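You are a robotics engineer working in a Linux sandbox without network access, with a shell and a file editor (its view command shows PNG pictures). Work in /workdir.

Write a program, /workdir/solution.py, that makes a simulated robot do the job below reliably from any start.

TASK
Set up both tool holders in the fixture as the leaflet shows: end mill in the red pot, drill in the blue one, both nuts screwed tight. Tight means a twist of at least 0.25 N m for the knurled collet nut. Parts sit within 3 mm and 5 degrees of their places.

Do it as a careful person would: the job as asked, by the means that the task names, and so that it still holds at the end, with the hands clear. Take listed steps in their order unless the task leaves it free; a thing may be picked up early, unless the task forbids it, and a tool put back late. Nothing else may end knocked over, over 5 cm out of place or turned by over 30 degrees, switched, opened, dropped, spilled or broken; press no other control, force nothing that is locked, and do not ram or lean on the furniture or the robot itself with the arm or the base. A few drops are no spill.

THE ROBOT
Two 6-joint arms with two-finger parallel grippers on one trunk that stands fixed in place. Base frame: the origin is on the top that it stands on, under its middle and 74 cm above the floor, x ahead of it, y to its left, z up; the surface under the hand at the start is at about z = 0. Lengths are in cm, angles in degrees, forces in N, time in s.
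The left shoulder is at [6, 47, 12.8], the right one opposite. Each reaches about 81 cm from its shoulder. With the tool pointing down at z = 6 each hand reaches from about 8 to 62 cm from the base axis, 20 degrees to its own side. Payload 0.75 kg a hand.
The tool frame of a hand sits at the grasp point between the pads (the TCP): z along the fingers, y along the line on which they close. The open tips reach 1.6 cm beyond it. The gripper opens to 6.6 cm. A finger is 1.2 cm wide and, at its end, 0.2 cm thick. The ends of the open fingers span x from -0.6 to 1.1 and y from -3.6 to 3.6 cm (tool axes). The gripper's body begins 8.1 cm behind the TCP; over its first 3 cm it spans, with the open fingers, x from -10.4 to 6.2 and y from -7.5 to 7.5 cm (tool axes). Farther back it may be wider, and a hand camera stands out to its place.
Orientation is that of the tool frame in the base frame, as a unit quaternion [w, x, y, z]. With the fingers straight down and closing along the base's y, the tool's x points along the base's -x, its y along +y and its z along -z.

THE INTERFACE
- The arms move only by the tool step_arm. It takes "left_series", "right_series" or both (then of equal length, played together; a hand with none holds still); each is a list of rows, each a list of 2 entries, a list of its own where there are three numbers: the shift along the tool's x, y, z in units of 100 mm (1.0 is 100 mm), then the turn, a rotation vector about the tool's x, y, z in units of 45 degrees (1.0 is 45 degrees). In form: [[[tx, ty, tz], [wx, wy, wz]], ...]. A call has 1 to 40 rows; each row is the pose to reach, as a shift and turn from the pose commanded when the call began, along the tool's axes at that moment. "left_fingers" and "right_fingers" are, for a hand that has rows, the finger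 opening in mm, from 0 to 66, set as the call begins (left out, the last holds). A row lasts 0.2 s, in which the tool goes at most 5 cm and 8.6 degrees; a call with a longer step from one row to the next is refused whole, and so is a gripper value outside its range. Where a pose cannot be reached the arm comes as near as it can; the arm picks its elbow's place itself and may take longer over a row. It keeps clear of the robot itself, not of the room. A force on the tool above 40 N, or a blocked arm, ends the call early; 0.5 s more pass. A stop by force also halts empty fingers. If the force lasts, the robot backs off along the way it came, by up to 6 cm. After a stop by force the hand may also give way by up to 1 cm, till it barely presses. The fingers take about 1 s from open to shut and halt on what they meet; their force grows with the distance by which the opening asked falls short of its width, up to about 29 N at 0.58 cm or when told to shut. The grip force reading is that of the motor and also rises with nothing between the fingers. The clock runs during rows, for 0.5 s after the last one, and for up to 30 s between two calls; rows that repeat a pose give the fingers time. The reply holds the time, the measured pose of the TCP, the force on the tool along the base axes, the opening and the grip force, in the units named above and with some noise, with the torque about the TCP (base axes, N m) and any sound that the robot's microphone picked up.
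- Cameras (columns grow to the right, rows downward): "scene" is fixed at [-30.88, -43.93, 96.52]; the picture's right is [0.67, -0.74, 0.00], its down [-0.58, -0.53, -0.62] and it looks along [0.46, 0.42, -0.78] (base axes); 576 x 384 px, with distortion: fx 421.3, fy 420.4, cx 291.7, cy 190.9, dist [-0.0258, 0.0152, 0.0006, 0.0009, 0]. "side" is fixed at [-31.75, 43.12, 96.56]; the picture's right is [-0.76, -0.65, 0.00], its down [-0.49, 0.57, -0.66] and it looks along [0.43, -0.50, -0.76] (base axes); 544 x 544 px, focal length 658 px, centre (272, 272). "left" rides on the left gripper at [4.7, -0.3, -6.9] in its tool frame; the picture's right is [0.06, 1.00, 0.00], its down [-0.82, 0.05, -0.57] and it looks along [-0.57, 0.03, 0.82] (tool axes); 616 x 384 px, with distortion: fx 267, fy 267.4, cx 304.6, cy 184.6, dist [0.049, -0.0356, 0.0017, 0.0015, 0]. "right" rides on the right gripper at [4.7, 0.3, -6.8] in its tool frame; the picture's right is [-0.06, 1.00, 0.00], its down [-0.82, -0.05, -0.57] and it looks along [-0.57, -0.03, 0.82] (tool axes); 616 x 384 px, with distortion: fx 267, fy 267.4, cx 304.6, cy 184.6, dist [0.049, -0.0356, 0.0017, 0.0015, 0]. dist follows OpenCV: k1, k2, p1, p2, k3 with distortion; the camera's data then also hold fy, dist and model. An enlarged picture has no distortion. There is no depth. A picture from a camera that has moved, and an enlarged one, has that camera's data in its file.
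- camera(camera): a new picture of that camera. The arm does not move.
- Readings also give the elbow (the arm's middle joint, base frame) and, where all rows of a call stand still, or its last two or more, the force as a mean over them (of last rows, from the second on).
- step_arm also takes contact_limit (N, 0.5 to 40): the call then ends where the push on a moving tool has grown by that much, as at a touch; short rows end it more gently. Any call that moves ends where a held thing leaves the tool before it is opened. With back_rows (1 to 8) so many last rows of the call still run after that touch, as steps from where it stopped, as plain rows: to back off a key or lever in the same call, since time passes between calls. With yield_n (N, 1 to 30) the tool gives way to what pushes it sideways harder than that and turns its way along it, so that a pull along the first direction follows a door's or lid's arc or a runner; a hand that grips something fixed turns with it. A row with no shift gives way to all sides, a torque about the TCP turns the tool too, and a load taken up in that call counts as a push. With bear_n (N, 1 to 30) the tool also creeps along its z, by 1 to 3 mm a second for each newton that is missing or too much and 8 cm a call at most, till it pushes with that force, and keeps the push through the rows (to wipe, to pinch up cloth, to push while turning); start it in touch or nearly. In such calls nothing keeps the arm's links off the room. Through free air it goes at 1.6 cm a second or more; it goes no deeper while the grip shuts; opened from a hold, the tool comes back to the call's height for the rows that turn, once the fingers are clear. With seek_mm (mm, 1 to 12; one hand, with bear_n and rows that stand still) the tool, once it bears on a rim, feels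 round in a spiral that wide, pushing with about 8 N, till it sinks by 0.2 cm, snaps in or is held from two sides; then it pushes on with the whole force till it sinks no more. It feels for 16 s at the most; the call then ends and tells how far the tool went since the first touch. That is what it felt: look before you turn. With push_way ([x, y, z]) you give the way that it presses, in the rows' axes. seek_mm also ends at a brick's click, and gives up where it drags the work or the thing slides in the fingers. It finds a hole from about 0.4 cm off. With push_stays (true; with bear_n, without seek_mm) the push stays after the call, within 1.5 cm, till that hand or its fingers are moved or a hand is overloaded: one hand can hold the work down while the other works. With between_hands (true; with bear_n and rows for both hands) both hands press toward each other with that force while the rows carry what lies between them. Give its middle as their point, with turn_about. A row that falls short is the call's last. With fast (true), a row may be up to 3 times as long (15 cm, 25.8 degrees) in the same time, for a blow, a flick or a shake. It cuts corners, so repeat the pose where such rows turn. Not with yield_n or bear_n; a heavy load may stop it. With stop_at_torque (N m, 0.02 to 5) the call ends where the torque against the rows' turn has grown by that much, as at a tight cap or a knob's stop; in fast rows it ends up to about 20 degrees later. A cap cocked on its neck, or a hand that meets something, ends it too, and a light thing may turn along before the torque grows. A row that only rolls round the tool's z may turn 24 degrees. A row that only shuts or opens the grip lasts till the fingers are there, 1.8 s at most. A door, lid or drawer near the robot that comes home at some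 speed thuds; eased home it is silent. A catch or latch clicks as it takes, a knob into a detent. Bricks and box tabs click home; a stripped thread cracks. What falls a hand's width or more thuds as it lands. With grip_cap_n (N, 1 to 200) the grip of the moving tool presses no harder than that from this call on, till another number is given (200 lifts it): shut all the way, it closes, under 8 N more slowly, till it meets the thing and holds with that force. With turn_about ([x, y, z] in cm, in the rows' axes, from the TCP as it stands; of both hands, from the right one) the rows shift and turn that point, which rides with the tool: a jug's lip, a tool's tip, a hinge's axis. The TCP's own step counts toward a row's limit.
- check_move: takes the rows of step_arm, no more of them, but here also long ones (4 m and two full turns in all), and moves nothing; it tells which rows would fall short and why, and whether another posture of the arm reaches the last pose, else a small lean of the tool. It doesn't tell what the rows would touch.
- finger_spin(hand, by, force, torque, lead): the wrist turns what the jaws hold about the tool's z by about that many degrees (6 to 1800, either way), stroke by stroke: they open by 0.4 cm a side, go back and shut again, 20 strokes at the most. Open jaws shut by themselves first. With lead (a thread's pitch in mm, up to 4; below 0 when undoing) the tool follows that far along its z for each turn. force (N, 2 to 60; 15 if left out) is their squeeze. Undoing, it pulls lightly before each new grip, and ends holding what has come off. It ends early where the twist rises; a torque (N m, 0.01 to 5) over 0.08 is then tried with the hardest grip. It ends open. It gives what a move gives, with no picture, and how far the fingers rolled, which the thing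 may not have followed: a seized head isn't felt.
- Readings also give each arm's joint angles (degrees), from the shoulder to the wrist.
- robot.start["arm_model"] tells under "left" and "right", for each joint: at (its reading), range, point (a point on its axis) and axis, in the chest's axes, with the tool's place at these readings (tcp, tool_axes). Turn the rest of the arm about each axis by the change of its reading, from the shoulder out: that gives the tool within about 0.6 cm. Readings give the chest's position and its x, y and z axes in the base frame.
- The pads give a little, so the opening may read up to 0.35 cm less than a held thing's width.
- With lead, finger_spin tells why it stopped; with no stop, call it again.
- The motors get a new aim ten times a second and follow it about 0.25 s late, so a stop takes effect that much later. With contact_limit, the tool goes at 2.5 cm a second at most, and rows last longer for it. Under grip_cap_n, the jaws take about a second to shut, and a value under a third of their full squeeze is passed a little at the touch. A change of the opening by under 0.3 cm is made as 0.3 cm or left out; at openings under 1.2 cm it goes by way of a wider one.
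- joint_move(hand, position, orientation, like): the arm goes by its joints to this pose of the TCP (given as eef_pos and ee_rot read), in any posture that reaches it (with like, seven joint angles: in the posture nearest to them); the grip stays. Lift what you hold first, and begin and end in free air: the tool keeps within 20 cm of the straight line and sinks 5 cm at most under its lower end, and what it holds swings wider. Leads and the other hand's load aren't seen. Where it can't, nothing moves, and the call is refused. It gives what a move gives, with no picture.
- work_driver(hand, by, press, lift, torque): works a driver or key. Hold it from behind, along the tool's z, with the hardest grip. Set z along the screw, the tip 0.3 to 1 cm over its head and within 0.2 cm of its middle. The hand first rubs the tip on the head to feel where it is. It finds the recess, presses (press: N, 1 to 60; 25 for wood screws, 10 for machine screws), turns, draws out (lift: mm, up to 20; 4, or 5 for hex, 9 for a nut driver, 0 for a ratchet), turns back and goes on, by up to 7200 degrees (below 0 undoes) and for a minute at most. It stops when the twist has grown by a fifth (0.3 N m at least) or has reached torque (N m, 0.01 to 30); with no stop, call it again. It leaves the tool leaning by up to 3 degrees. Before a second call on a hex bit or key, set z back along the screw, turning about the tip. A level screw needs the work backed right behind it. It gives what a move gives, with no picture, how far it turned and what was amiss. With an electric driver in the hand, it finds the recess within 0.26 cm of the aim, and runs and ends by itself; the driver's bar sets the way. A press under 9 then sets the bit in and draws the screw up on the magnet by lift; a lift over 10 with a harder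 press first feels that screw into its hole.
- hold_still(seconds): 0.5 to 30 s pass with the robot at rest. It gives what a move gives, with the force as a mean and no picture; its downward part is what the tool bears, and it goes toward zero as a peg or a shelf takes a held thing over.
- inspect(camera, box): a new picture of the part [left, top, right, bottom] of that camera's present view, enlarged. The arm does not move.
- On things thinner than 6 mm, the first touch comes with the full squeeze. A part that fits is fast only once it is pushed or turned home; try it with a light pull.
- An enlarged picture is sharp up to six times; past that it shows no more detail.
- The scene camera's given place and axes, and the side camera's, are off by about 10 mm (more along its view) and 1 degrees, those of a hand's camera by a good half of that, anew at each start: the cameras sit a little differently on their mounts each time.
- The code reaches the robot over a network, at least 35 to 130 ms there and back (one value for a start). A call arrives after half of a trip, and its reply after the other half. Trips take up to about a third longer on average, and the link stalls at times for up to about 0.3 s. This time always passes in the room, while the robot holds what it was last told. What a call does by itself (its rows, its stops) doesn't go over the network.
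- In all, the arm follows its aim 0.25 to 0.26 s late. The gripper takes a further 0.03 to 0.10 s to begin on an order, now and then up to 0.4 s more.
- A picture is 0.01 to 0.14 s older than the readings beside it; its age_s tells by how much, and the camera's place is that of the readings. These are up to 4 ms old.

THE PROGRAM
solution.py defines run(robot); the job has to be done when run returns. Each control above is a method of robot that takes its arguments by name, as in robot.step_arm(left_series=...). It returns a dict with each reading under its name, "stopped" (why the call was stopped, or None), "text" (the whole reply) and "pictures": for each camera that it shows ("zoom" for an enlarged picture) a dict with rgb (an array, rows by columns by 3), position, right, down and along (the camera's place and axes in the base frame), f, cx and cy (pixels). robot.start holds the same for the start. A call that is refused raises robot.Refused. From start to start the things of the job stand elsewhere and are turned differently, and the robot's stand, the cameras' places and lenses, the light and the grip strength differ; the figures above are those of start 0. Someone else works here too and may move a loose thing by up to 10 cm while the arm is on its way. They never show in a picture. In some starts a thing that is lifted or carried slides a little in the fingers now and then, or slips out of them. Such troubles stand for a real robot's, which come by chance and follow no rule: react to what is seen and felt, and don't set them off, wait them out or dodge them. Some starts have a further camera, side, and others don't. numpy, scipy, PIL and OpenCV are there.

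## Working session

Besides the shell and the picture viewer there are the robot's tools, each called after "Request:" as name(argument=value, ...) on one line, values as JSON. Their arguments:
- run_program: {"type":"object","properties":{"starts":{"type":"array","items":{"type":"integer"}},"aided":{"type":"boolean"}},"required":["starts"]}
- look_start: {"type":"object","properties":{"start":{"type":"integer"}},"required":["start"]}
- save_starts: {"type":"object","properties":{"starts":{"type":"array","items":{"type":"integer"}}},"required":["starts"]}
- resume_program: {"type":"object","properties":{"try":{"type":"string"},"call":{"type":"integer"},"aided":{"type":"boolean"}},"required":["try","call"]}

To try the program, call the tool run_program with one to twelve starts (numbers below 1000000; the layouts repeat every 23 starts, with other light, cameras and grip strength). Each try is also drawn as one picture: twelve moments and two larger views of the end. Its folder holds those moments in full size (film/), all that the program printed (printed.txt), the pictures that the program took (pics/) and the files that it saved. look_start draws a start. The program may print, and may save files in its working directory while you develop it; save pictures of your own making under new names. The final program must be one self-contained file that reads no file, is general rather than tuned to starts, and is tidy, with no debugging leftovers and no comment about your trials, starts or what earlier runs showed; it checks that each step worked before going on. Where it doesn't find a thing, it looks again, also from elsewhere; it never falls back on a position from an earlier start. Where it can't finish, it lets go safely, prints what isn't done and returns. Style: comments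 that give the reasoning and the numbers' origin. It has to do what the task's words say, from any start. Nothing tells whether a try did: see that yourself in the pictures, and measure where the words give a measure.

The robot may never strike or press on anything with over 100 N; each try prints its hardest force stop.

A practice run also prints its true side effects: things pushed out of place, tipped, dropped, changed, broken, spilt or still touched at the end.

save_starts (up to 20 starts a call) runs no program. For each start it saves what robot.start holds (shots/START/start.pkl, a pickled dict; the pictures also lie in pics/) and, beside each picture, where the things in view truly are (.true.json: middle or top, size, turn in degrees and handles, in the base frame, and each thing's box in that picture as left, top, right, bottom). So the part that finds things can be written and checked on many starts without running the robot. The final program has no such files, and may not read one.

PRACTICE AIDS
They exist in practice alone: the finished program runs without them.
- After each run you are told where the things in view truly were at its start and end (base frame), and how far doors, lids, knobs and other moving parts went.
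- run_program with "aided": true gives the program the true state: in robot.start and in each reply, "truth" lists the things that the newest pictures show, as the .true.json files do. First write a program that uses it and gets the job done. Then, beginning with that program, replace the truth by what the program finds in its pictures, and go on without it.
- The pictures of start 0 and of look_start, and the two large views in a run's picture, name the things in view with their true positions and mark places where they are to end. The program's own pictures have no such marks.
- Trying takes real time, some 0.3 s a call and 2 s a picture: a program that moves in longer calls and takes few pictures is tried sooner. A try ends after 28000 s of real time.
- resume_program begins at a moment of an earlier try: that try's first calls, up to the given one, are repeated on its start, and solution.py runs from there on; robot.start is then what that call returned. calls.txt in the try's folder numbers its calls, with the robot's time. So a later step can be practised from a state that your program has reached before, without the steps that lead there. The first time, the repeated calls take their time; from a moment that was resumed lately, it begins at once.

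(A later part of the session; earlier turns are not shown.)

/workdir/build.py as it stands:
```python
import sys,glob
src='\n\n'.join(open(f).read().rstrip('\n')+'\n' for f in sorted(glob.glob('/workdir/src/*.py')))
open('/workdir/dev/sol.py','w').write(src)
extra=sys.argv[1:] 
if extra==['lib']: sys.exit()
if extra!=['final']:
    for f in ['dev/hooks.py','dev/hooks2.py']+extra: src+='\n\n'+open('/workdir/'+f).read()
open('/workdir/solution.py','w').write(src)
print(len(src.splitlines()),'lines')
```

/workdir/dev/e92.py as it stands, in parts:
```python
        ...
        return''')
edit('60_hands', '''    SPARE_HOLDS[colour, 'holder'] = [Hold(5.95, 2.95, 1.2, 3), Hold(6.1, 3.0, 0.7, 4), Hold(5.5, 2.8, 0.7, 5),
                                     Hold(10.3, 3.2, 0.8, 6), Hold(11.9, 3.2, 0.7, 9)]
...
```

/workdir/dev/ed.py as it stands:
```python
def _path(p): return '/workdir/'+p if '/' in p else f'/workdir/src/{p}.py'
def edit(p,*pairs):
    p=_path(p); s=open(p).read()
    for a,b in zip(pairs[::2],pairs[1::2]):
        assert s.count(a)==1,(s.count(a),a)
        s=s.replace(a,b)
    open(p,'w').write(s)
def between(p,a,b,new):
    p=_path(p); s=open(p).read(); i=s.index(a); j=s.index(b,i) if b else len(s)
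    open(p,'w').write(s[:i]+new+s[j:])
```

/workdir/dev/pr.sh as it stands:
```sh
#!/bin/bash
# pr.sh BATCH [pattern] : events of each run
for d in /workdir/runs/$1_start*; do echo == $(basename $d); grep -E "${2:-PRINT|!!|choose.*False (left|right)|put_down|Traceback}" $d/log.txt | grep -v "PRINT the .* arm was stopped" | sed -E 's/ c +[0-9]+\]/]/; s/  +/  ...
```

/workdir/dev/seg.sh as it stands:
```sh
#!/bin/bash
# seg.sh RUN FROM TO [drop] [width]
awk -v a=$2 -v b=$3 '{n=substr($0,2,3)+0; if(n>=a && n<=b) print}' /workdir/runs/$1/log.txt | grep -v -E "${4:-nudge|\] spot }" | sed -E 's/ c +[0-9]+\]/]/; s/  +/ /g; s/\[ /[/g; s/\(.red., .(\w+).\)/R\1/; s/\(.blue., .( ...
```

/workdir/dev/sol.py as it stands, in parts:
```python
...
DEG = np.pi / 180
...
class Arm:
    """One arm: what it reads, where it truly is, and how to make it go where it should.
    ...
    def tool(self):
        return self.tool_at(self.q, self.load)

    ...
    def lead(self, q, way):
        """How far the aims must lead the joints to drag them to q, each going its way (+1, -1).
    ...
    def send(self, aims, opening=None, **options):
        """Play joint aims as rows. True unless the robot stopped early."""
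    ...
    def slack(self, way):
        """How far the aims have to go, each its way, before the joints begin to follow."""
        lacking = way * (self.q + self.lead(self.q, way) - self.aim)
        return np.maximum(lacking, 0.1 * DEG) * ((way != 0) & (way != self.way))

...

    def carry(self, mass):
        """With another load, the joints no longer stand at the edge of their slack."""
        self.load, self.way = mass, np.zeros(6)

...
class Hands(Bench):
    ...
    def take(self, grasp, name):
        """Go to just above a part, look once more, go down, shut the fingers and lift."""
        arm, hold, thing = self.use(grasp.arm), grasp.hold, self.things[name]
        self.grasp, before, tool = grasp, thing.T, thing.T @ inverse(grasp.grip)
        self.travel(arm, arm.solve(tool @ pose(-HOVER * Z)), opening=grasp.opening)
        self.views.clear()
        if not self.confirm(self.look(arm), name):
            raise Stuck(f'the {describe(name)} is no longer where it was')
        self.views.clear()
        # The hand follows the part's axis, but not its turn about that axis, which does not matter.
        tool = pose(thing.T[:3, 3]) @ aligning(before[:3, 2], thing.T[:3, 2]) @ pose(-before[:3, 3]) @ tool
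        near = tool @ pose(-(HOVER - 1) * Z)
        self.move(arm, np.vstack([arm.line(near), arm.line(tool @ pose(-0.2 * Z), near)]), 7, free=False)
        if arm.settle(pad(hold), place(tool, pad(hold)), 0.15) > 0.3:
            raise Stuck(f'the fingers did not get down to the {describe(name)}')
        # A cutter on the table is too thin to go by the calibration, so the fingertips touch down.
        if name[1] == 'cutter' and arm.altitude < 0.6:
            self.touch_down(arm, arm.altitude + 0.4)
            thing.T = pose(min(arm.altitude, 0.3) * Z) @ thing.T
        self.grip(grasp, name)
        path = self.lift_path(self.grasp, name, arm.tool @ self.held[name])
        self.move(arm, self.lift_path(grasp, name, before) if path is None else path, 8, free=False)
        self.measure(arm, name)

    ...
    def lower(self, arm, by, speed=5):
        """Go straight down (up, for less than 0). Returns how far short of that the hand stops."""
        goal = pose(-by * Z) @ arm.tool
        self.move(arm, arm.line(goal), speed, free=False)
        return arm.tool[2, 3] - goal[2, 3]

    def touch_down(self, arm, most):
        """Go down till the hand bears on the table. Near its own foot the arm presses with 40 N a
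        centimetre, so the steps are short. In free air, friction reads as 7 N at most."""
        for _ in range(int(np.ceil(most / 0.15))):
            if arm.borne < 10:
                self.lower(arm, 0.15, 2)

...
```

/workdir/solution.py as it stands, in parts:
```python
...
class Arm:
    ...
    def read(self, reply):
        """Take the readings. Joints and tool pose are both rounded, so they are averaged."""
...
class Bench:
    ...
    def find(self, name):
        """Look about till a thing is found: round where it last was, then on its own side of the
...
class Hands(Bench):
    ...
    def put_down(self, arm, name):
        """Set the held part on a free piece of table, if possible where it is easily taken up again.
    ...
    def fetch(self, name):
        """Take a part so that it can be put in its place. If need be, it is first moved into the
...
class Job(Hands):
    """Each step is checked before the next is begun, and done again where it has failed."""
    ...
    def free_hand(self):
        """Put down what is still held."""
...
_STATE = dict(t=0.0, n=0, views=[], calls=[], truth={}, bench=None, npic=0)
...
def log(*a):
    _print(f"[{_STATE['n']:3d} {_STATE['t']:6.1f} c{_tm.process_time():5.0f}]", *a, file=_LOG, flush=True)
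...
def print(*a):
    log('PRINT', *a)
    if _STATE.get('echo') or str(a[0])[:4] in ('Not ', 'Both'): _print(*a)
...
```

```bash
cd /workdir/dev; python3 - <<'E'
from ed import *
edit('60_hands', """            self.touch_down(arm, arm.altitude + 0.4)
            thing.T""", """            self.touch_down(arm, arm.altitude + 0.4)
            self.lower(arm, -0.05, 2)  # Pressed on the table, they would stick as they shut.
            thing.T""")
E
cd ..; python3 build.py lib; cd dev; (time timeout 560 python3 t74.py 0.5) 2>&1 | tail -42 | cut -c1-200
```

```text
start25 b z 4.61 | dz [-0.3 -0.5 -0.3 -0.3 -0.3] x [0.1  0.28 0.1  0.1  0.1 ] | dz [-0.3 -0.3  0.3 -0.3  0.3] x [0.1  0.1  0.07 0.1  0.07]
start25 r z 4.62 | dz [-0.1 -0.5 -0.1 -0.1 -0.1] x [0.25 0.38 0.25 0.25 0.25] | dz [-0.1 -0.1 -0.1 -0.1 -0.1] x [0.25 0.25 0.25 0.25 0.25]
start29 b z 4.55 | dz [0.4 0.4 0.4 0.4 0.4] x [0.3 0.3 0.3 0.3 0.3] | dz [0.4 0.4 0.4 0.4 0.4] x [0.3 0.3 0.3 0.3 0.3]
start29 r z 4.61 | dz [ 0.  -0.   0.1 -0.   0.1] x [0.41 0.46 0.34 0.46 0.34] | dz [0.1 0.1 0.1 0.1 0.1] x [0.34 0.34 0.34 0.34 0.34]
start30 b z 3.39 | dz [0.4 0.4 0.4 0.4 0.5] x [0.43 0.43 0.43 0.43 0.4 ] | dz [0.4 0.4 0.4 0.4 0.5] x [0.43 0.43 0.43 0.43 0.52]
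start30 r z 4.29 | dz [-0.2 -0.3 -0.2 -0.2 -0.2] x [0.33 0.44 0.49 0.39 0.49] | dz [-0.2 -0.3 -0.2 -0.3 -0.2] x [ 0.33 -0.07  0.33 -0.07  0.33]
start32 b z 4.27 | dz [0.  0.  0.4 0.  0.8] x [0.1  0.1  0.27 0.1  0.26] | dz [0.2 0.2 0.2 0.2 0.2] x [0.14 0.14 0.14 0.14 0.14]
start32 r z 4.31 | dz [-0.  -0.1  0.4 -0.1  0.4] x [0.36 0.45 0.39 0.45 0.73] | dz [-0.2 -0.2 -0.2 -0.2 -0.2] x [-0.08 -0.08 -0.08 -0.08 -0.08]
start33 r z 4.42 | dz [-0.2 -0.5 -0.2 -0.2 -0.2] x [-0.08  0.2  -0.1  -0.1  -0.1 ] | dz [-0.2 -0.3 -0.2 -0.3 -0.2] x [-0.08 -0.06 -0.1  -0.06 -0.1 ]
start33 b z 4.51 | dz [ 0.1 -0.4  0.3 -0.7  0.2] x [0.41 0.38 0.23 0.38 0.5 ] | dz [0.1 0.2 0.3 0.2 0.2] x [0.41 0.47 0.23 0.47 0.47]
start25 b z 4.48 | dz [-0. -0. -0. -0. -0.] x [0.05 0.05 0.05 0.05 0.05] | dz [-0. -0. -0. -0. -0.] x [0.05 0.05 0.05 0.05 0.05]
start25 r z 4.55 | dz [-0.   0.1  0.2  0.1  0.1] x [0.25 0.11 0.04 0.11 0.11] | dz [-0.   0.1  0.1  0.1  0.1] x [0.25 0.16 0.16 0.16 0.16]
start32 b z 4.27 | dz [ 0.  -0.2  0.3  0.1  0.6] x [0.3  0.38 0.25 0.1  1.41] | dz [ 0. -0. -0. -0. -0.] x [0.3 0.1 0.1 0.1 0.1]
start32 r z 4.38 | dz [-0.2 -0.2  0.2 -0.2  0.2] x [0.43 0.44 0.37 0.43 0.37] | dz [0.2 0.2 0.2 0.2 0.2] x [0.44 0.37 0.37 0.37 0.37]
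start35 b z 4.24 | dz [ 0.  -0.1 -0.1 -0.1 -0.1] x [0.28 0.12 0.12 0.12 0.12] | dz [-0.1 -0.3 -0.1 -0.3 -0.1] x [ 0.12 -0.2   0.12 -0.2   0.12]
start35 r z 4.46 | dz [-0.2 -0.2 -0.1 -0.2 -0.1] x [0.26 0.28 0.14 0.28 0.14] | dz [ 0.2 -0.2  0.1  0.1  0.1] x [0.42 0.28 0.22 0.22 0.22]
start36 b z 4.24 | dz [-0.  -0.1 -0.1 -0.1 -0.1] x [0.36 0.44 0.44 0.44 0.44] | dz [-0. -0. -0. -0. -0.] x [0.32 0.32 0.32 0.32 0.32]
start36 r z 4.26 | dz [-0.1 -0.2 -0.2 -0.2 -0.2] x [0.23 0.34 0.31 0.31 0.31] | dz [-0.1 -0.2 -0.2 -0.2 -0.2] x [0.23 0.34 0.29 0.29 0.29]
start39 b z 4.61 | dz [ 0.1 -0.4  0.2 -0.7  0.2] x [0.4  0.29 0.3  0.3  0.3 ] | dz [0.3 0.3 0.2 0.3 0.2] x [0.24 0.24 0.3  0.24 0.3 ]
start39 r z 4.57 | dz [-0.5 -0.3 -0.5 -0.5 -0.5] x [0.03 0.44 0.03 0.03 0.03] | dz [-0.5 -0.5 -0.5 -0.5 -0.5] x [0.03 0.03 0.03 0.03 0.03]
start40 b z 4.67 | dz [ 0.1 -0.3  0.3 -0.7  0.3] x [0.43 0.35 0.27 0.34 0.27] | dz [0.2 0.2 0.2 0.2 0.2] x [0.38 0.38 0.38 0.38 0.38]
start40 r z 4.51 | dz [-0.3 -0.3 -0.3 -0.3 -0.3] x [0.12 0.12 0.12 0.12 0.12] | dz [-0.2 -0.3 -0.3 -0.3 -0.3] x [0.11 0.12 0.12 0.12 0.12]
start47 b z 4.47 | dz [ 0.  -0.1  0.4 -0.1  0.8] x [0.4  0.11 0.38 0.11 0.32] | dz [0.  0.1 0.1 0.1 0.1] x [0.4  0.26 0.26 0.26 0.26]
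start47 r z 4.25 | dz [-0.1 -0.1 -0.1 -0.1 -0.1] x [0.48 0.51 0.51 0.51 0.51] | dz [-0.1  0.2  0.2  0.2  0.2] x [0.48 0.41 0.41 0.41 0.41]
start49 b z 4.46 | dz [-0.  -0.2  0.  -0.2  0. ] x [0.27 0.21 0.08 0.21 0.08] | dz [-0.  -0.4  0.  -0.4  0. ] x [ 0.27 -0.28  0.08 -0.28  0.08]
start49 r z 4.69 | dz [-0.1 -0.3 -0.3 -0.3 -0.3] x [0.2  0.37 0.37 0.37 0.37] | dz [-0.1 -0.3 -0.2 -0.2 -0.2] x [0.2  0.37 0.3  0.3  0.3 ]
start60 b z 4.22 | dz [0.1 0.2 0.2 0.2 0.2] x [0.35 0.23 0.23 0.23 0.23] | dz [0.2 0.2 0.2 0.2 0.2] x [0.23 0.23 0.23 0.23 0.23]
start60 r z 4.16 | dz [ 0.  -0.3 -0.2 -0.2 -0.2] x [0.12 0.17 0.45 0.45 0.45] | dz [ 0.  -0.3  0.4  0.2  0.2] x [0.12 0.17 0.22 0.08 0.08]
start61 b z 4.32 | dz [-0.2 -0.3 -0.  -0.3 -0. ] x [ 0.04  0.16 -0.06  0.16 -0.06] | dz [-0.1 -0.1 -0.1 -0.1 -0.1] x [-0.01 -0.01 -0.01 -0.01 -0.01]
start61 r z 4.62 | dz [-0.1 -0.3 -0.1 -0.1 -0.1] x [0.3  0.32 0.33 0.33 0.33] | dz [-0.1 -0.2 -0.2 -0.2 -0.2] x [0.3  0.11 0.11 0.11 0.11]
start64 b z 3.59 | dz [0.1 0.4 0.4 0.4 0.4] x [0.39 0.28 0.26 0.28 0.28] | dz [0.4 0.4 0.4 0.4 0.4] x [0.28 0.28 0.26 0.28 0.28]
start64 r z 4.24 | dz [-0.2 -0.3 -0.2 -0.2 -0.2] x [0.43 0.49 0.43 0.43 0.43] | dz [ 0.1 -0.4 -0.3 -0.4 -0.3] x [ 0.45 -0.08  0.14 -0.08  0.14]
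start65 b z 4.24 | dz [0.1 0.1 0.1 0.1 0.1] x [0.3 0.3 0.3 0.3 0.3] | dz [0.1 0.1 0.1 0.1 0.1] x [0.3  0.26 0.26 0.26 0.26]
start65 r z 4.38 | dz [-0.2 -0.3  0.3 -0.1 -0.1] x [0.19 0.35 0.25 0.12 0.12] | dz [-0.1 -0.1 -0.1 -0.1 -0.1] x [0.12 0.12 0.12 0.12 0.12]
(0, 'blue') mean dz [ 0.05 -0.05  0.18 -0.05  0.22] rms [0.15 0.26 0.27 0.31 0.35] x spread [0.   0.1  0.1  0.12 0.28]
(0.5, 'blue') mean dz [0.08 0.07 0.16 0.07 0.14] rms [0.18 0.22 0.22 0.22 0.21] x spread [0.   0.15 0.09 0.15 0.09]
(0, 'red') mean dz [-0.15 -0.23 -0.09 -0.17 -0.11] rms [0.18 0.28 0.24 0.21 0.22] x spread [0.   0.15 0.13 0.11 0.14]
(0.5, 'red') mean dz [-0.09 -0.15 -0.05 -0.09 -0.07] rms [0.18 0.24 0.24 0.23 0.21] x spread [0.   0.16 0.11 0.15 0.37]

real	7m45.089s
user	9m2.465s
sys	0m24.447s
```

```bash
cd /workdir; cat build.py; cat > dev/x_put3.py <<'E'
_STATE.update(limit=1200, roll_truth=False)
def _assemble(s):
    for k in range(3):
        for n in (('blue', 'cutter'), ('red', 'cutter')):
            try:
                if k: s.find(n)
                s.fetch(n); log('PRINT EXPERIMENT taken', n, k)
                s.put_down(s.grasp.arm, n)
            except Stuck as e:
                print(e); s.free_hand()
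Job.assemble = _assemble
E
python3 build.py dev/x_put3.py; python3 -c "import ast;ast.parse(open('solution.py').read())"
```

```text
import sys,glob
src='\n\n'.join(open(f).read().rstrip('\n')+'\n' for f in sorted(glob.glob('/workdir/src/*.py')))
open('/workdir/dev/sol.py','w').write(src)
extra=sys.argv[1:] 
if extra==['lib']: sys.exit()
if extra!=['final']:
    for f in ['dev/hooks.py','dev/hooks2.py']+extra: src+='\n\n'+open('/workdir/'+f).read()
open('/workdir/solution.py','w').write(src)
print(len(src.splitlines()),'lines')
2541 lines
```

Request:
run_program(starts=[101,102,104,111], aided=true)

```text
start 101: the program ran to its end; ended at 382 s after 145 calls; force stops 0; side effects: none; picture: runs/037_start101/film.png
truly, at the start (base frame, cm): tightening fixture middle [13.0, -4.0, 5.0], turned -90.0 degrees; tool holder middle [14.0, 12.9, 3.4], turned 156.0 degrees; red collet middle [6.5, -27.7, 1.7], turned -136.0 degrees; end mill middle [24.8, -23.7, 4.9], turned -97.0 degrees; tool holder middle [28.4, 35.6, 2.3], turned -94.0 degrees; blue collet middle [11.0, -29.0, 2.5], turned -97.0 degrees; twist drill middle [23.9, -30.6, 4.9], turned -97.0 degrees; knurled collet nut middle [18.4, -22.9, 3.3], turned -97.0 degrees; knurled collet nut middle [17.5, -29.8, 3.3], turned -97.0 degrees; collet board middle [17.6, -26.3, 1.2], turned -97.0 degrees; tool set leaflet middle [41.5, -12.6, 13.3], turned -85.0 degrees; taper stand middle [21.0, 16.4, 4.3], turned -89.0 degrees
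truly, at the end (base frame, cm): tightening fixture middle [13.0, -4.0, 5.0], turned -90.0 degrees; tool holder middle [14.0, 12.9, 3.4], turned 156.0 degrees; red collet middle [6.5, -27.7, 1.7], turned -136.0 degrees; end mill middle [22.9, -39.6, 0.6], turned -94.0 degrees; tool holder middle [28.4, 35.6, 2.3], turned -94.0 degrees; blue collet middle [11.0, -29.0, 2.5], turned -97.0 degrees; twist drill middle [4.5, -7.9, 0.4], turned -135.0 degrees; knurled collet nut middle [18.4, -22.9, 3.3], turned -97.0 degrees; knurled collet nut middle [17.5, -29.8, 3.3], turned -97.0 degrees; tool set leaflet middle [41.5, -12.6, 13.3], turned -85.0 degrees; collet board middle [17.6, -26.3, 1.2], turned -97.0 degrees; taper stand middle [21.0, 16.4, 4.3], turned -89.0 degrees
Not done: holder for the red pot, collet for the red pot, end mill, nut for the red pot, holder for the blue pot, collet for the blue pot, drill, nut for the blue pot

start 102: the program ran to its end; ended at 360 s after 150 calls; force stops 0; side effects: none; picture: runs/037_start102/film.png
truly, at the start (base frame, cm): tightening fixture middle [18.3, -3.6, 5.0], turned 14.0 degrees; tool holder middle [16.6, 11.3, 3.1], turned -144.0 degrees; red collet middle [11.2, -18.1, 2.5], turned -111.0 degrees; end mill middle [23.3, -22.8, 4.9], turned -111.0 degrees; tool holder middle [24.9, 9.9, 2.5], turned 139.0 degrees; blue collet middle [8.7, -24.6, 2.5], turned -111.0 degrees; twist drill middle [20.8, -29.3, 4.9], turned -111.0 degrees; knurled collet nut middle [17.4, -20.5, 3.3], turned -111.0 degrees; knurled collet nut middle [14.8, -27.0, 3.3], turned -111.0 degrees; collet board middle [15.7, -23.6, 1.2], turned -111.0 degrees; tool set leaflet middle [43.4, -2.0,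 13.3], turned -83.0 degrees
truly, at the end (base frame, cm): tightening fixture middle [18.3, -3.6, 5.0], turned 14.0 degrees; tool holder middle [16.6, 11.3, 3.1], turned -144.0 degrees; red collet middle [11.2, -18.1, 2.5], turned -111.0 degrees; end mill middle [35.7, -33.5, 0.6], turned 40.0 degrees; tool holder middle [24.9, 9.9, 2.5], turned 139.0 degrees; blue collet middle [8.7, -24.6, 2.5], turned -111.0 degrees; twist drill middle [25.9, -40.2, 0.4], turned -36.0 degrees; knurled collet nut middle [17.4, -20.5, 3.3], turned -111.0 degrees; knurled collet nut middle [14.8, -27.0, 3.3], turned -111.0 degrees; collet board middle [15.7, -23.6, 1.2], turned -111.0 degrees
Not done: holder for the red pot, collet for the red pot, end mill, nut for the red pot, holder for the blue pot, collet for the blue pot, drill, nut for the blue pot

start 104: the program ran to its end; ended at 356 s after 140 calls; force stops 0; side effects: none; picture: runs/037_start104/film.png
truly, at the start (base frame, cm): tightening fixture middle [13.0, -4.0, 5.0], turned -90.0 degrees; tool holder middle [8.6, 12.8, 3.4], turned 161.0 degrees; red collet middle [10.5, -22.1, 2.5], turned -108.0 degrees; end mill middle [22.9, -26.2, 4.9], turned -108.0 degrees; tool holder middle [18.6, 8.4, 2.1], turned 159.0 degrees; blue collet middle [8.3, -28.8, 2.5], turned -108.0 degrees; twist drill middle [20.7, -32.9, 4.9], turned -108.0 degrees; knurled collet nut middle [16.8, -24.2, 3.3], turned -108.0 degrees; knurled collet nut middle [14.6, -30.9, 3.3], turned -108.0 degrees; tool set leaflet middle [40.1, -16.2, 13.3], turned -88.0 degrees; collet board middle [15.3, -27.4, 1.2], turned -108.0 degrees
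truly, at the end (base frame, cm): tightening fixture middle [13.0, -4.0, 5.0], turned -90.0 degrees; tool holder middle [8.6, 12.8, 3.4], turned 161.0 degrees; red collet middle [10.5, -22.1, 2.5], turned -108.0 degrees; end mill middle [-3.4, -30.1, 0.6], turned -7.0 degrees; tool holder middle [18.6, 8.4, 2.1], turned 159.0 degrees; blue collet middle [8.3, -28.8, 2.5], turned -108.0 degrees; twist drill middle [-0.3, -19.0, 0.4], turned 54.0 degrees; knurled collet nut middle [16.8, -24.2, 3.3], turned -108.0 degrees; knurled collet nut middle [14.6, -30.9, 3.3], turned -108.0 degrees; tool set leaflet middle [40.1, -16.2, 13.3], turned -88.0 degrees; collet board middle [15.3, -27.4, 1.2], turned -108.0 degrees
Not done: holder for the red pot, collet for the red pot, end mill, nut for the red pot, holder for the blue pot, collet for the blue pot, drill, nut for the blue pot

start 111: the program ran to its end; ended at 351 s after 148 calls; force stops 0; side effects: none; picture: runs/037_start111/film.png
truly, at the start (base frame, cm): tightening fixture middle [13.0, -4.0, 5.0], turned -90.0 degrees; tool holder middle [7.9, 9.6, 2.2], turned 63.0 degrees; red collet middle [8.5, -19.9, 2.5], turned -98.0 degrees; end mill middle [21.4, -21.8, 4.9], turned -98.0 degrees; tool holder middle [9.7, 26.6, 2.1], turned -12.0 degrees; blue collet middle [7.5, -26.8, 2.5], turned -98.0 degrees; twist drill middle [20.3, -28.7, 4.9], turned -98.0 degrees; knurled collet nut middle [15.0, -20.9, 3.3], turned -98.0 degrees; knurled collet nut middle [14.0, -27.8, 3.3], turned -98.0 degrees; collet board middle [14.1, -24.3, 1.2], turned -98.0 degrees
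truly, at the end (base frame, cm): tightening fixture middle [13.0, -4.0, 5.0], turned -90.0 degrees; tool holder middle [7.9, 9.6, 2.2], turned 63.0 degrees; red collet middle [8.5, -19.9, 2.5], turned -98.0 degrees; end mill middle [36.0, -41.7, 0.6], turned -37.0 degrees; tool holder middle [9.7, 26.6, 2.1], turned -12.0 degrees; blue collet middle [7.5, -26.8, 2.5], turned -98.0 degrees; twist drill middle [34.3, -30.4, 0.4], turned -89.0 degrees; knurled collet nut middle [15.0, -20.9, 3.3], turned -98.0 degrees; knurled collet nut middle [14.0, -27.8, 3.3], turned -98.0 degrees; collet board middle [14.1, -24.3, 1.2], turned -98.0 degrees
Not done: holder for the red pot, collet for the red pot, end mill, nut for the red pot, holder for the blue pot, collet for the blue pot, drill, nut for the blue pot
```

```bash
cd /workdir; bash dev/pr.sh 037 "PRINT|!!|Traceback" | cut -c1-110; grep -h -E "fingers \[0\]" runs/037_*/log.txt | sed -E 's/.*-> //' | tr '\n' ';'
```

```text
== 037_start101
[37 153.3] PRINT EXPERIMENT taken Bcutter 0
[51 184.2] PRINT EXPERIMENT taken Rcutter 0
[75 240.9] PRINT EXPERIMENT taken Bcutter 1
[97 285.0] PRINT EXPERIMENT taken Rcutter 1
[117 323.2] PRINT the fingers missed the drill
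[136 360.0] PRINT EXPERIMENT taken Rcutter 2
[145 382.0] PRINT Not done: holder for the red pot, collet for the red pot, end mill, nut for the red pot, hol
== 037_start102
[31 126.3] PRINT EXPERIMENT taken Bcutter 0
[44 152.1] PRINT EXPERIMENT taken Rcutter 0
[68 203.8] PRINT EXPERIMENT taken Bcutter 1
[93 251.3] PRINT EXPERIMENT taken Rcutter 1
[116 294.9] PRINT EXPERIMENT taken Bcutter 2
[140 339.5] PRINT EXPERIMENT taken Rcutter 2
[150 359.5] PRINT Not done: holder for the red pot, collet for the red pot, end mill, nut for the red pot, hol
== 037_start104
[31 130.3] PRINT EXPERIMENT taken Bcutter 0
[45 161.2] PRINT EXPERIMENT taken Rcutter 0
[66 205.9] PRINT the fingers missed the drill
[86 243.9] PRINT EXPERIMENT taken Rcutter 1
[109 289.3] PRINT EXPERIMENT taken Bcutter 2
[131 331.4] PRINT EXPERIMENT taken Rcutter 2
[140 355.6] PRINT Not done: holder for the red pot, collet for the red pot, end mill, nut for the red pot, hol
== 037_start111
[32 127.1] PRINT EXPERIMENT taken Bcutter 0
[49 158.8] PRINT EXPERIMENT taken Rcutter 0
[70 201.3] PRINT EXPERIMENT taken Bcutter 1
[93 244.9] PRINT EXPERIMENT taken Rcutter 1
[116 288.1] PRINT EXPERIMENT taken Bcutter 2
[139 330.0] PRINT EXPERIMENT taken Rcutter 2
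[148 351.2] PRINT Not done: holder for the red pot, collet for the red pot, end mill, nut for the red pot, hol
0.7 22.4 z 5.26;1.13 21.9 z 5.23;0.67 22.3 z 1.99;1.13 22.5 z 2.03;0.0 16.9 z 2.09;1.13 22.1 z 2.05;0.68 32.7 z 5.14;1.1 33.2 z 6.45;0.68 33.3 z 1.97;1.1 33.0 z 1.94;0.68 32.4 z 1.85;1.07 32.6 z 2.05;0.68 21.7 z 5.22;1.1 22.3 z 5.00;0.0 16.9 z 1.95;1.1 22.0 z 2.07;0.65 22.5 z 2.13;1.1 22.1 z 1.95;0.68 22.7 z 5.03;1.12 21.8 z 4.89;0.68 21.6 z 2.01;1.12 21.9 z 2.09;0.65 22.4 z 2.10;1.12 21.8 z 2.10;
```

```bash
cd /workdir; bash dev/seg.sh 037_start101 106 120 "\] spot |\] go " 200; echo; bash dev/seg.sh 037_start104 55 68 "\] spot |\] go " 200; echo; bash dev/seg.sh 037_start104 98 109 "\] spot |\] go " 200;  echo; bash dev/seg.sh 037_start111 59 70 "\] spot |\] go " 200
```

```text
[106 304.0] go r v 20 tcp [9.58 -29.53 21.47] err [-0.1 0.05 0.01] dq [1.56 -0.21 0.05 -0.88 -0.79 1.55] F [2. 2. 6.] M 0.06
[107 304.0] look 33 right tcp [9.67 -29.5 21.52] q [47. -64. 144. 30. 69. -149.] anch True (0.67, 127, 0.09)
[108 307.5] go r v 20 tcp [3.83 -17.08 14.96] err [0.04 -0.06 -0.12] dq [-0.01 0.05 0.14 -0.13 -0.04 0.15] F [0. -8. -3.] M 0.05
[109 307.5] look 34 right tcp [3.89 -17.04 14.99] q [87. -18. 126. 13. 58. -111.] anch False (0.0, 0, 0.0)
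[109 307.5] find Bcutter [-0.37 -16.24 0.4 ] [-3.59 -13.69 0.4 ] tilt 90.0
[109 307.5] choose Bcutter True right (3.5, 0.8, 0.1) open 2.8 foot [-2.94 0. 2.7 ] slant -70.0 side 0.0
[110 313.2] go r v 20.0 tcp [0.98 -17.75 8.46] err [0.01 -0.02 -0.04] dq [0.09 0.09 -0.06 -0.3 0.1 -0.03] F [1. 2. 5.] M 0.1
[111 313.2] look 35 right tcp [1.07 -17.76 8.46] q [91. -12. 135. 19. 45. -59.] anch True (0.84, 79, 0.12)
[111 313.2] confirm True [-3.48 -13.72 0.4 ] tilt 90.0 (0.43, 148, 0.01) TRUE d [-0.16 -0.05 0. ] tilt 90
[112 315.8] go r v 7 tcp [-0.67 -16.24 2.08] err [-0.02 -0.06 -0.04] dq [0.01 0.06 -0.02 -0. 0.18 -0.05] F [1. 2. 4.] M 0.09
[112 315.8] settle 0.13 miss [-0.02 0.11 -0.15] n 0
[113 317.2] go r v 2 tcp [-0.71 -16.2 1.97] err [-0.04 0.04 0.04] dq [0.07 0.01 -0.12 -0.1 0.1 0.2 ] F [1. 1. 5.] M 0.12
[113 317.2] lower 0.15 short 0.04 tcp [-0.71 -16.2 1.97] F [1.0, 0.8, 4.8]
[114 318.6] go r v 2 tcp [-0.72 -16.22 1.84] err [-0.01 -0.02 0.02] dq [0.04 -0.06 0.02 -0.07 0.03 0.02] F [1. 1. 7.] M 0.11
[114 318.6] lower 0.15 short 0.02 tcp [-0.72 -16.22 1.84] F [0.6, 0.6, 7.1]
[115 320.0] go r v 2 tcp [-0.72 -16.21 1.83] err [0. 0.01 0.14] dq [0. -0.26 -0.05 -0.2 0.21 0.23] F [3. -1. 15.] M 0.22
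[115 320.0] lower 0.15 short 0.14 tcp [-0.72 -16.21 1.83] F [2.7, -0.7, 15.2]
[116 322.2] go r v 2 tcp [-0.74 -16.27 2.01] err [-0.02 -0.06 0.13] dq [0.09 -0.25 -0.1 -0.51 0.45 0.48] F [1. -2. -7.] M -0.08
[116 322.2] lower -0.05 short 0.13 tcp [-0.74 -16.27 2.01] F [0.6, -1.5, -7.2]
[117 323.2] fingers [0] -> 0.0 16.9 z 2.09
[117 323.2] PRINT the fingers missed the drill
[118 324.4] fingers [2.8] -> 2.81 0.0 z 2.11
[119 326.4] go r v 10 tcp [0.74 -17.99 8.51] err [-0.14 -0.08 -0.18] dq [0.12 0.22 0.19 0.43 -0.14 -0.21] F [-1. -1. -8.] M -0.07
[120 330.4] go r v 20 tcp [19.78 -42.95 28.65] err [-0.07 -0.08 -0.01] dq [-0.39 -0.07 -0.03 0.28 0.13 -0.5 ] F [-1. 1. -6.] M 0.05

[55 183.9] go r v 20 tcp [-6.47 -21.7 16.96] err [-0.23 -0.12 -0.01] dq [0.49 0.27 -0.23 0.05 0.38 0.29] F [0. 1. 3.] M -0.1
[56 183.9] look 20 right tcp [-6.48 -21.67 16.94] q [124. -6. 110. -13. 87. 46.] anch True (0.87, 341, 0.02)
[57 188.5] go r v 20 tcp [-3.6 -25.36 14.54] err [0.02 -0.06 0.02] dq [0.11 -0.19 0.11 -0.09 0.05 -0.38] F [-4. 7. 2.] M -0.13
[58 188.5] look 21 right tcp [-3.61 -25.34 14.55] q [126. -29. 136. -18. 63. 9.] anch True (0.8, 264, 0.07)
[58 188.5] find Bcutter [-0.26 -19.58 0.4 ] [-4.19 -18.4 0.4 ] tilt 90.0
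[58 188.5] choose Bcutter True right (3.5, 0.8, 0.1) open 2.8 foot [-2.94 0. 2.7 ] slant -70.0 side 0.0
[59 196.3] go r v 20.0 tcp [1.59 -19.99 8.49] err [-0.1 -0.03 -0.01] dq [0.2 -0.04 0.07 0.03 -0.08 0.47] F [1. 0. 4.] M 0.12
[60 196.3] look 22 right tcp [1.54 -19.96 8.49] q [86. -10. 133. 20. 58. -95.] anch False (1.0, 6, 0.04)
[60 196.3] confirm True [-4.37 -18.48 0.4 ] tilt 90.0 (0.59, 168, 0.17) TRUE d [0.03 0.01 0. ] tilt 90
[61 198.9] go r v 7 tcp [-0.75 -19.39 2.22] err [0.01 0.08 0.11] dq [0.13 -0.04 -0.31 -0.49 0.28 0.12] F [1. 1. 5.] M 0.1
[62 199.9] nudge go by [0. 0.63 0. 0.39 -0.1 -0.46] way [1. 1. 1. 1. -1. -1.] tcp [-0.89 -19.56 1.92]
[62 199.9] settle 0.13 miss [0.08 0.11 0.01] n 1
[63 201.3] go r v 2 tcp [-0.88 -19.52 1.84] err [0.01 0.03 0.07] dq [0.04 -0.15 -0.04 -0.18 0.02 0.36] F [2. -2. 10.] M 0.11
[63 201.3] lower 0.15 short 0.07 tcp [-0.88 -19.52 1.84] F [1.9, -2.3, 9.7]
[64 202.7] go r v 2 tcp [-0.87 -19.48 1.85] err [0.01 0.04 0.16] dq [-0.07 -0.27 -0.05 0.02 0.17 0.19] F [3. -3. 19.] M 0.06
[64 202.7] lower 0.15 short 0.16 tcp [-0.87 -19.48 1.85] F [3.2, -2.8, 18.6]
[65 204.7] go r v 2 tcp [-0.9 -19.44 1.94] err [-0.03 0.04 0.05] dq [0.04 0.01 -0.13 -0.04 0.12 0. ] F [1. 2. -5.] M 0.15
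[65 204.7] lower -0.05 short 0.05 tcp [-0.9 -19.44 1.94] F [0.6, 2.4, -5.4]
[66 205.9] fingers [0] -> 0.0 16.9 z 1.95
[66 205.9] PRINT the fingers missed the drill
[67 207.1] fingers [2.8] -> 2.81 0.0 z 2.04
[68 209.2] go r v 10 tcp [1.42 -19.99 8.51] err [-0.06 -0.12 -0.09] dq [-0.01 -0.11 0.37 0.27 -0.2 -0.39] F [-1. 1. -8.] M -0.06

[98 267.7] look 30 right tcp [-0.96 -19.25 15.35] q [107. -30. 138. -9. 42. -111.] anch False (0.0, 0, 0.0)
[99 271.9] go r v 20 tcp [8.29 -15.13 15.69] err [-0.1 -0.06 0.07] dq [0.1 -0.33 0.24 0.12 -0.18 -0.26] F [-3. -7. -3.] M 0.0
[100 271.9] look 31 right tcp [8.26 -15.07 15.71] q [80. -9. 115. 8. 69. -134.] anch False (0.85, 47, 0.04)
[100 271.9] find Bcutter [-2.01 -12.91 0.4 ] [-5.96 -11.8 0.4 ] tilt 90.0
[100 271.9] choose Bcutter True right (3.5, 0.8, 0.1) open 2.8 foot [-2.94 0. 2.7 ] slant -70.0 side 0.0
[101 279.1] go r v 20.0 tcp [-0.3 -13.96 8.51] err [-0.04 -0.01 0.02] dq [0.01 -0.13 0.15 0.22 -0.17 -0.25] F [1. 0. 5.] M 0.15
[102 279.1] look 32 right tcp [-0.32 -13.91 8.52] q [91. -2. 124. 20. 52. -93.] anch False (0.0, 0, 0.0)
[102 279.1] confirm True [-5.96 -11.53 0.4 ] tilt 90.0 (0.55, 166, 0.03) TRUE d [0.08 -0.15 0. ] tilt 90
[103 281.6] go r v 7 tcp [-2.41 -12.82 2.24] err [0.04 0.03 0.13] dq [-0.04 -0.03 -0.36 -0.5 0.62 0.46] F [1. 0. 4.] M 0.12
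[104 282.7] nudge go by [0. 0.59 0. 0.63 -0.29 -0.62] way [1. 1. 1. 1. -1. -1.] tcp [-2.5 -12.78 1.96]
[104 282.7] settle 0.03 miss [-0.01 -0.03 -0.03] n 1
[105 284.1] go r v 2 tcp [-2.49 -12.78 1.92] err [0.01 -0. 0.12] dq [-0.03 -0.2 0. -0.05 0.13 -0.02] F [4. -2. 15.] M 0.22
[105 284.1] lower 0.15 short 0.12 tcp [-2.49 -12.78 1.92] F [3.7, -1.7, 14.9]
[106 286.3] go r v 2 tcp [-2.51 -12.62 2.09] err [-0.03 0.16 0.12] dq [-0.04 0.07 -0.36 0.03 0.25 -0.09] F [1. 1. -6.] M 0.0
[106 286.3] lower -0.05 short 0.12 tcp [-2.51 -12.62 2.09] F [1.1, 1.4, -5.7]
[107 287.5] fingers [0] -> 0.65 22.5 z 2.13
[108 289.3] go r v 8 tcp [-2.59 -12.34 5.29] err [-0.06 0.22 0.16] dq [0. 0.07 -0.42 0.1 0.13 -0.01] F [-0. 3. -6.] M -0.06
[109 289.3] look 33 right tcp [-2.64 -12.29 5.31] q [95. 4. 124. 22. 44. -89.] anch False (0.0, 0, 0.0)
[109 289.3] measure foot [-2.75 0.01 3.01] slant -69.4 side 0.0 | [-6.04 -11.03 3.45] tilt 89.7 alike 1* w 0.65 TRUE d [0.15 -0.07 0.13] tilt 90
[109 289.3] PRINT EXPERIMENT taken Bcutter 2

[59 179.7] look 19 right tcp [33.69 -34.45 24.17] q [31. 4. 86. -12. 112. -35.] anch False (0.0, 0, 0.0)
[60 183.8] go r v 20 tcp [41.17 -38.87 15.08] err [-0.15 0.08 0.02] dq [0.19 -0.33 0.41 -0.06 -0.22 0.08] F [1. 1. 4.] M 0.03
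[61 183.8] look 20 right tcp [41.24 -38.74 15.07] q [7. 14. 89. 11. 95. -89.] anch True (0.78, 235, 0.2)
[61 183.8] find Bcutter [32.97 -32.17 0.4 ] [37.02 -31.57 0.4 ] tilt 90.0
[61 183.8] choose Bcutter True right (3.5, 0.8, 0.1) open 2.8 foot [-2.94 0. 2.7 ] slant -70.0 side 0.0
[62 190.6] go r v 20.0 tcp [31.03 -32.81 8.46] err [-0.03 0. -0.04] dq [-0. 0.11 -0.06 0.14 0.15 0.04] F [1. -0. 5.] M -0.06
[63 190.6] look 21 right tcp [31.05 -32.84 8.45] q [35. -17. 139. -12. 38. 32.] anch False (0.0, 0, 0.0)
[63 190.6] confirm True [37.34 -31.48 0.4 ] tilt 90.0 (0.61, 166, 0.17) TRUE d [0.01 -0.1 0. ] tilt 90
[64 193.5] go r v 7 tcp [33.63 -32.02 2.1 ] err [-0.02 0.1 -0.01] dq [0.52 0.08 0.02 -1.44 -0.05 1.81] F [-0. 1. 4.] M -0.05
[64 193.5] settle 0.13 miss [0.07 -0.08 -0.17] n 0
[65 194.9] go r v 2 tcp [33.68 -32.12 1.92] err [0.05 -0.1 -0.04] dq [-0.35 0.06 -0.01 0.56 -0.07 -1.33] F [-2. 1. 7.] M -0.05
[65 194.9] lower 0.15 short -0.04 tcp [33.68 -32.12 1.92] F [-2.3, 1.2, 7.3]
[66 196.3] go r v 2 tcp [33.68 -32.12 1.9 ] err [0.01 -0.01 0.14] dq [-0.05 -0.26 -0.07 0.33 0.27 -0.37] F [-3. 2. 13.] M -0.11
[66 196.3] lower 0.15 short 0.14 tcp [33.68 -32.12 1.9 ] F [-3.1, 2.0, 12.6]
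[67 198.3] go r v 2 tcp [33.77 -32.18 1.97] err [0.08 -0.06 0.01] dq [-0.22 0. -0.01 0.08 -0.13 -0.45] F [0. 0. -6.] M -0.02
[67 198.3] lower -0.05 short 0.01 tcp [33.77 -32.18 1.97] F [0.5, 0.3, -5.5]
[68 199.5] fingers [0] -> 0.68 21.6 z 2.01
[69 201.3] go r v 8 tcp [33.84 -32.02 5.06] err [0.06 0.1 0.04] dq [0.02 0.06 -0.14 0.21 -0.07 -0.37] F [1. -0. -7.] M 0.03
[70 201.3] look 22 right tcp [33.84 -32.05 5.03] q [33. -7. 138. -13. 29. 30.] anch False (0.0, 0, 0.0)
[70 201.3] measure foot [-2.81 -0.01 2.93] slant -69.7 side 0.4 | [37.43 -31.38 3.27] tilt 90.1 alike 1* w 0.68 TRUE d [-0.08 -0.07 0.24] tilt 90
[70 201.3] PRINT EXPERIMENT taken Bcutter 1
```

```bash
cd /workdir/dev; python3 - <<'E'
from ed import *
edit('60_hands', """            self.lower(arm, -0.05, 2)  # Pressed on the table, they would stick as they shut.
""", """            arm.relax()  # Pressed on the table, they would stick as they shut.
""")
edit('40_arm', """    def carry(self, mass):""", """    def relax(self):
        \"\"\"Stay here without pressing: the aims go to the middle of the joints' slack.\"\"\"
        self.way = np.zeros(6)
        self.send(np.tile(self.q + self.lead(self.q, self.way), (2, 1)))

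    def carry(self, mass):""")
E
cd ..; cat > dev/x_put3.py <<'E'
_STATE.update(limit=1200, roll_truth=False, cap=200)
_f3 = Arm.fingers
def _fing(s, opening, force=200):
    r = _f3(s, opening, _STATE['cap'] if opening == 0 else force)
    if opening == 0: log('PRINT SHUT cap', _STATE['cap'], 'w', s.opening, 'z', s.tool[:3, 3], 'lev', round(s.tool[2, 1] / DEG, 1), 'F', s.reply[s.side + '_ft_force'])
    return r
Arm.fingers = _fing
def _assemble(s):
    n = ('blue', 'cutter')
    for k in range(9):
        try:
            _STATE['cap'] = 12 if k % 2 else 200
            if k: s.find(n)
            s.fetch(n)
            s.put_down(s.grasp.arm, n)
        except Stuck as e:
            print(e); s.free_hand()
Job.assemble = _assemble
E
python3 build.py dev/x_put3.py
```

```text
2553 lines
```

Request:
run_program(starts=[101,104,105,106], aided=true)

```text
start 101: the program ran to its end; ended at 479 s after 207 calls; force stops 0; side effects: none; picture: runs/038_start101/film.png
truly, at the start (base frame, cm): tightening fixture middle [13.0, -4.0, 5.0], turned -90.0 degrees; tool holder middle [14.0, 12.9, 3.4], turned 156.0 degrees; red collet middle [6.5, -27.7, 1.7], turned -136.0 degrees; end mill middle [24.8, -23.7, 4.9], turned -97.0 degrees; tool holder middle [28.4, 35.6, 2.3], turned -94.0 degrees; blue collet middle [11.0, -29.0, 2.5], turned -97.0 degrees; twist drill middle [23.9, -30.6, 4.9], turned -97.0 degrees; knurled collet nut middle [18.4, -22.9, 3.3], turned -97.0 degrees; knurled collet nut middle [17.5, -29.8, 3.3], turned -97.0 degrees; collet board middle [17.6, -26.3, 1.2], turned -97.0 degrees; tool set leaflet middle [41.5, -12.6, 13.3], turned -85.0 degrees; taper stand middle [21.0, 16.4, 4.3], turned -89.0 degrees
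truly, at the end (base frame, cm): tightening fixture middle [13.0, -4.0, 5.0], turned -90.0 degrees; tool holder middle [14.0, 12.9, 3.4], turned 156.0 degrees; red collet middle [6.5, -27.7, 1.7], turned -136.0 degrees; end mill middle [24.8, -23.7, 4.9], turned -97.0 degrees; tool holder middle [28.4, 35.6, 2.3], turned -94.0 degrees; blue collet middle [11.0, -29.0, 2.5], turned -97.0 degrees; twist drill middle [-4.4, -25.8, 0.4], turned 14.0 degrees; knurled collet nut middle [18.4, -22.9, 3.3], turned -97.0 degrees; knurled collet nut middle [17.5, -29.8, 3.3], turned -97.0 degrees; tool set leaflet middle [41.5, -12.6, 13.3], turned -85.0 degrees; collet board middle [17.6, -26.3, 1.2], turned -97.0 degrees; taper stand middle [21.0, 16.4, 4.3], turned -89.0 degrees
Not done: holder for the red pot, collet for the red pot, end mill, nut for the red pot, holder for the blue pot, collet for the blue pot, drill, nut for the blue pot

start 104: the program ran to its end; ended at 475 s after 219 calls; force stops 0; side effects: none; picture: runs/038_start104/film.png
truly, at the start (base frame, cm): tightening fixture middle [13.0, -4.0, 5.0], turned -90.0 degrees; tool holder middle [8.6, 12.8, 3.4], turned 161.0 degrees; red collet middle [10.5, -22.1, 2.5], turned -108.0 degrees; end mill middle [22.9, -26.2, 4.9], turned -108.0 degrees; tool holder middle [18.6, 8.4, 2.1], turned 159.0 degrees; blue collet middle [8.3, -28.8, 2.5], turned -108.0 degrees; twist drill middle [20.7, -32.9, 4.9], turned -108.0 degrees; knurled collet nut middle [16.8, -24.2, 3.3], turned -108.0 degrees; knurled collet nut middle [14.6, -30.9, 3.3], turned -108.0 degrees; tool set leaflet middle [40.1, -16.2, 13.3], turned -88.0 degrees; collet board middle [15.3, -27.4,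 1.2], turned -108.0 degrees
truly, at the end (base frame, cm): tightening fixture middle [13.0, -4.0, 5.0], turned -90.0 degrees; tool holder middle [8.6, 12.8, 3.4], turned 161.0 degrees; red collet middle [10.5, -22.1, 2.5], turned -108.0 degrees; end mill middle [22.9, -26.2, 4.9], turned -108.0 degrees; tool holder middle [18.6, 8.4, 2.1], turned 159.0 degrees; blue collet middle [8.3, -28.8, 2.5], turned -108.0 degrees; twist drill middle [-3.6, -21.3, 0.4], turned 94.0 degrees; knurled collet nut middle [16.8, -24.2, 3.3], turned -108.0 degrees; knurled collet nut middle [14.6, -30.9, 3.3], turned -108.0 degrees; tool set leaflet middle [40.1, -16.2, 13.3], turned -88.0 degrees; collet board middle [15.3, -27.4, 1.2], turned -108.0 degrees
Not done: holder for the red pot, collet for the red pot, end mill, nut for the red pot, holder for the blue pot, collet for the blue pot, drill, nut for the blue pot

start 105: the program ran to its end; ended at 530 s after 225 calls; force stops 0; side effects: none; picture: runs/038_start105/film.png
truly, at the start (base frame, cm): tightening fixture middle [13.0, -4.1, 5.0], turned -90.0 degrees; tool holder middle [-5.0, 19.6, 2.3], turned -5.0 degrees; red collet middle [13.1, -20.1, 2.5], turned -95.0 degrees; end mill middle [26.1, -21.2, 4.9], turned -95.0 degrees; tool holder middle [19.2, 12.4, 2.1], turned 2.0 degrees; blue collet middle [10.1, -33.0, 1.7], turned -173.0 degrees; twist drill middle [25.5, -28.1, 4.9], turned -95.0 degrees; knurled collet nut middle [19.7, -20.6, 3.3], turned -95.0 degrees; knurled collet nut middle [19.1, -27.6, 3.3], turned -95.0 degrees; collet board middle [19.0, -24.1, 1.2], turned -95.0 degrees; taper stand middle [17.6, 20.6, 4.3], turned -79.0 degrees; tool set leaflet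 middle [43.0, -7.8, 13.3], turned -93.0 degrees
truly, at the end (base frame, cm): tightening fixture middle [13.0, -4.1, 5.0], turned -90.0 degrees; tool holder middle [-5.0, 19.6, 2.3], turned -5.0 degrees; red collet middle [13.1, -20.1, 2.5], turned -95.0 degrees; end mill middle [26.1, -21.2, 4.9], turned -95.0 degrees; tool holder middle [19.2, 12.4, 2.1], turned 2.0 degrees; blue collet middle [10.1, -33.0, 1.7], turned -173.0 degrees; twist drill middle [29.0, -40.6, 0.4], turned -117.0 degrees; knurled collet nut middle [19.7, -20.6, 3.3], turned -95.0 degrees; knurled collet nut middle [19.1, -27.6, 3.3], turned -95.0 degrees; collet board middle [19.0, -24.1, 1.2], turned -95.0 degrees; tool set leaflet middle [43.0, -7.8, 13.3], turned -93.0 degrees; taper stand middle [17.6, 20.6, 4.3], turned -79.0 degrees
Not done: holder for the red pot, collet for the red pot, end mill, nut for the red pot, holder for the blue pot, collet for the blue pot, drill, nut for the blue pot

start 106: the program ran to its end; ended at 493 s after 218 calls; force stops 0; side effects: none; picture: runs/038_start106/film.png
truly, at the start (base frame, cm): tightening fixture middle [13.0, -4.0, 5.0], turned -90.0 degrees; tool holder middle [10.9, 17.1, 6.5], turned 69.0 degrees; red collet middle [9.2, -25.5, 2.5], turned -82.0 degrees; end mill middle [22.0, -23.6, 4.9], turned -82.0 degrees; tool holder middle [18.9, 10.4, 2.3], turned 85.0 degrees; blue collet middle [10.2, -32.4, 2.5], turned -82.0 degrees; twist drill middle [23.0, -30.6, 4.9], turned -82.0 degrees; knurled collet nut middle [15.7, -24.5, 3.3], turned -82.0 degrees; knurled collet nut middle [16.7, -31.5, 3.3], turned -82.0 degrees; tool set leaflet middle [45.2, -17.6, 13.3], turned -91.0 degrees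; collet board middle [15.8, -28.1, 1.2], turned -82.0 degrees; taper stand middle [20.1, 16.0, 4.3], turned -102.0 degrees
truly, at the end (base frame, cm): tightening fixture middle [13.0, -4.0, 5.0], turned -90.0 degrees; tool holder middle [10.9, 17.1, 6.5], turned 69.0 degrees; red collet middle [9.2, -25.5, 2.5], turned -82.0 degrees; end mill middle [22.0, -23.6, 4.9], turned -82.0 degrees; tool holder middle [18.9, 10.4, 2.3], turned 85.0 degrees; blue collet middle [10.2, -32.4, 2.5], turned -82.0 degrees; twist drill middle [28.1, -9.0, 0.4], turned 11.0 degrees; knurled collet nut middle [15.7, -24.5, 3.3], turned -82.0 degrees; knurled collet nut middle [16.7, -31.5, 3.3], turned -82.0 degrees; tool set leaflet middle [45.2, -17.6, 13.3], turned -91.0 degrees; collet board middle [15.8, -28.1, 1.2], turned -82.0 degrees
Not done: holder for the red pot, collet for the red pot, end mill, nut for the red pot, holder for the blue pot, collet for the blue pot, drill, nut for the blue pot
```

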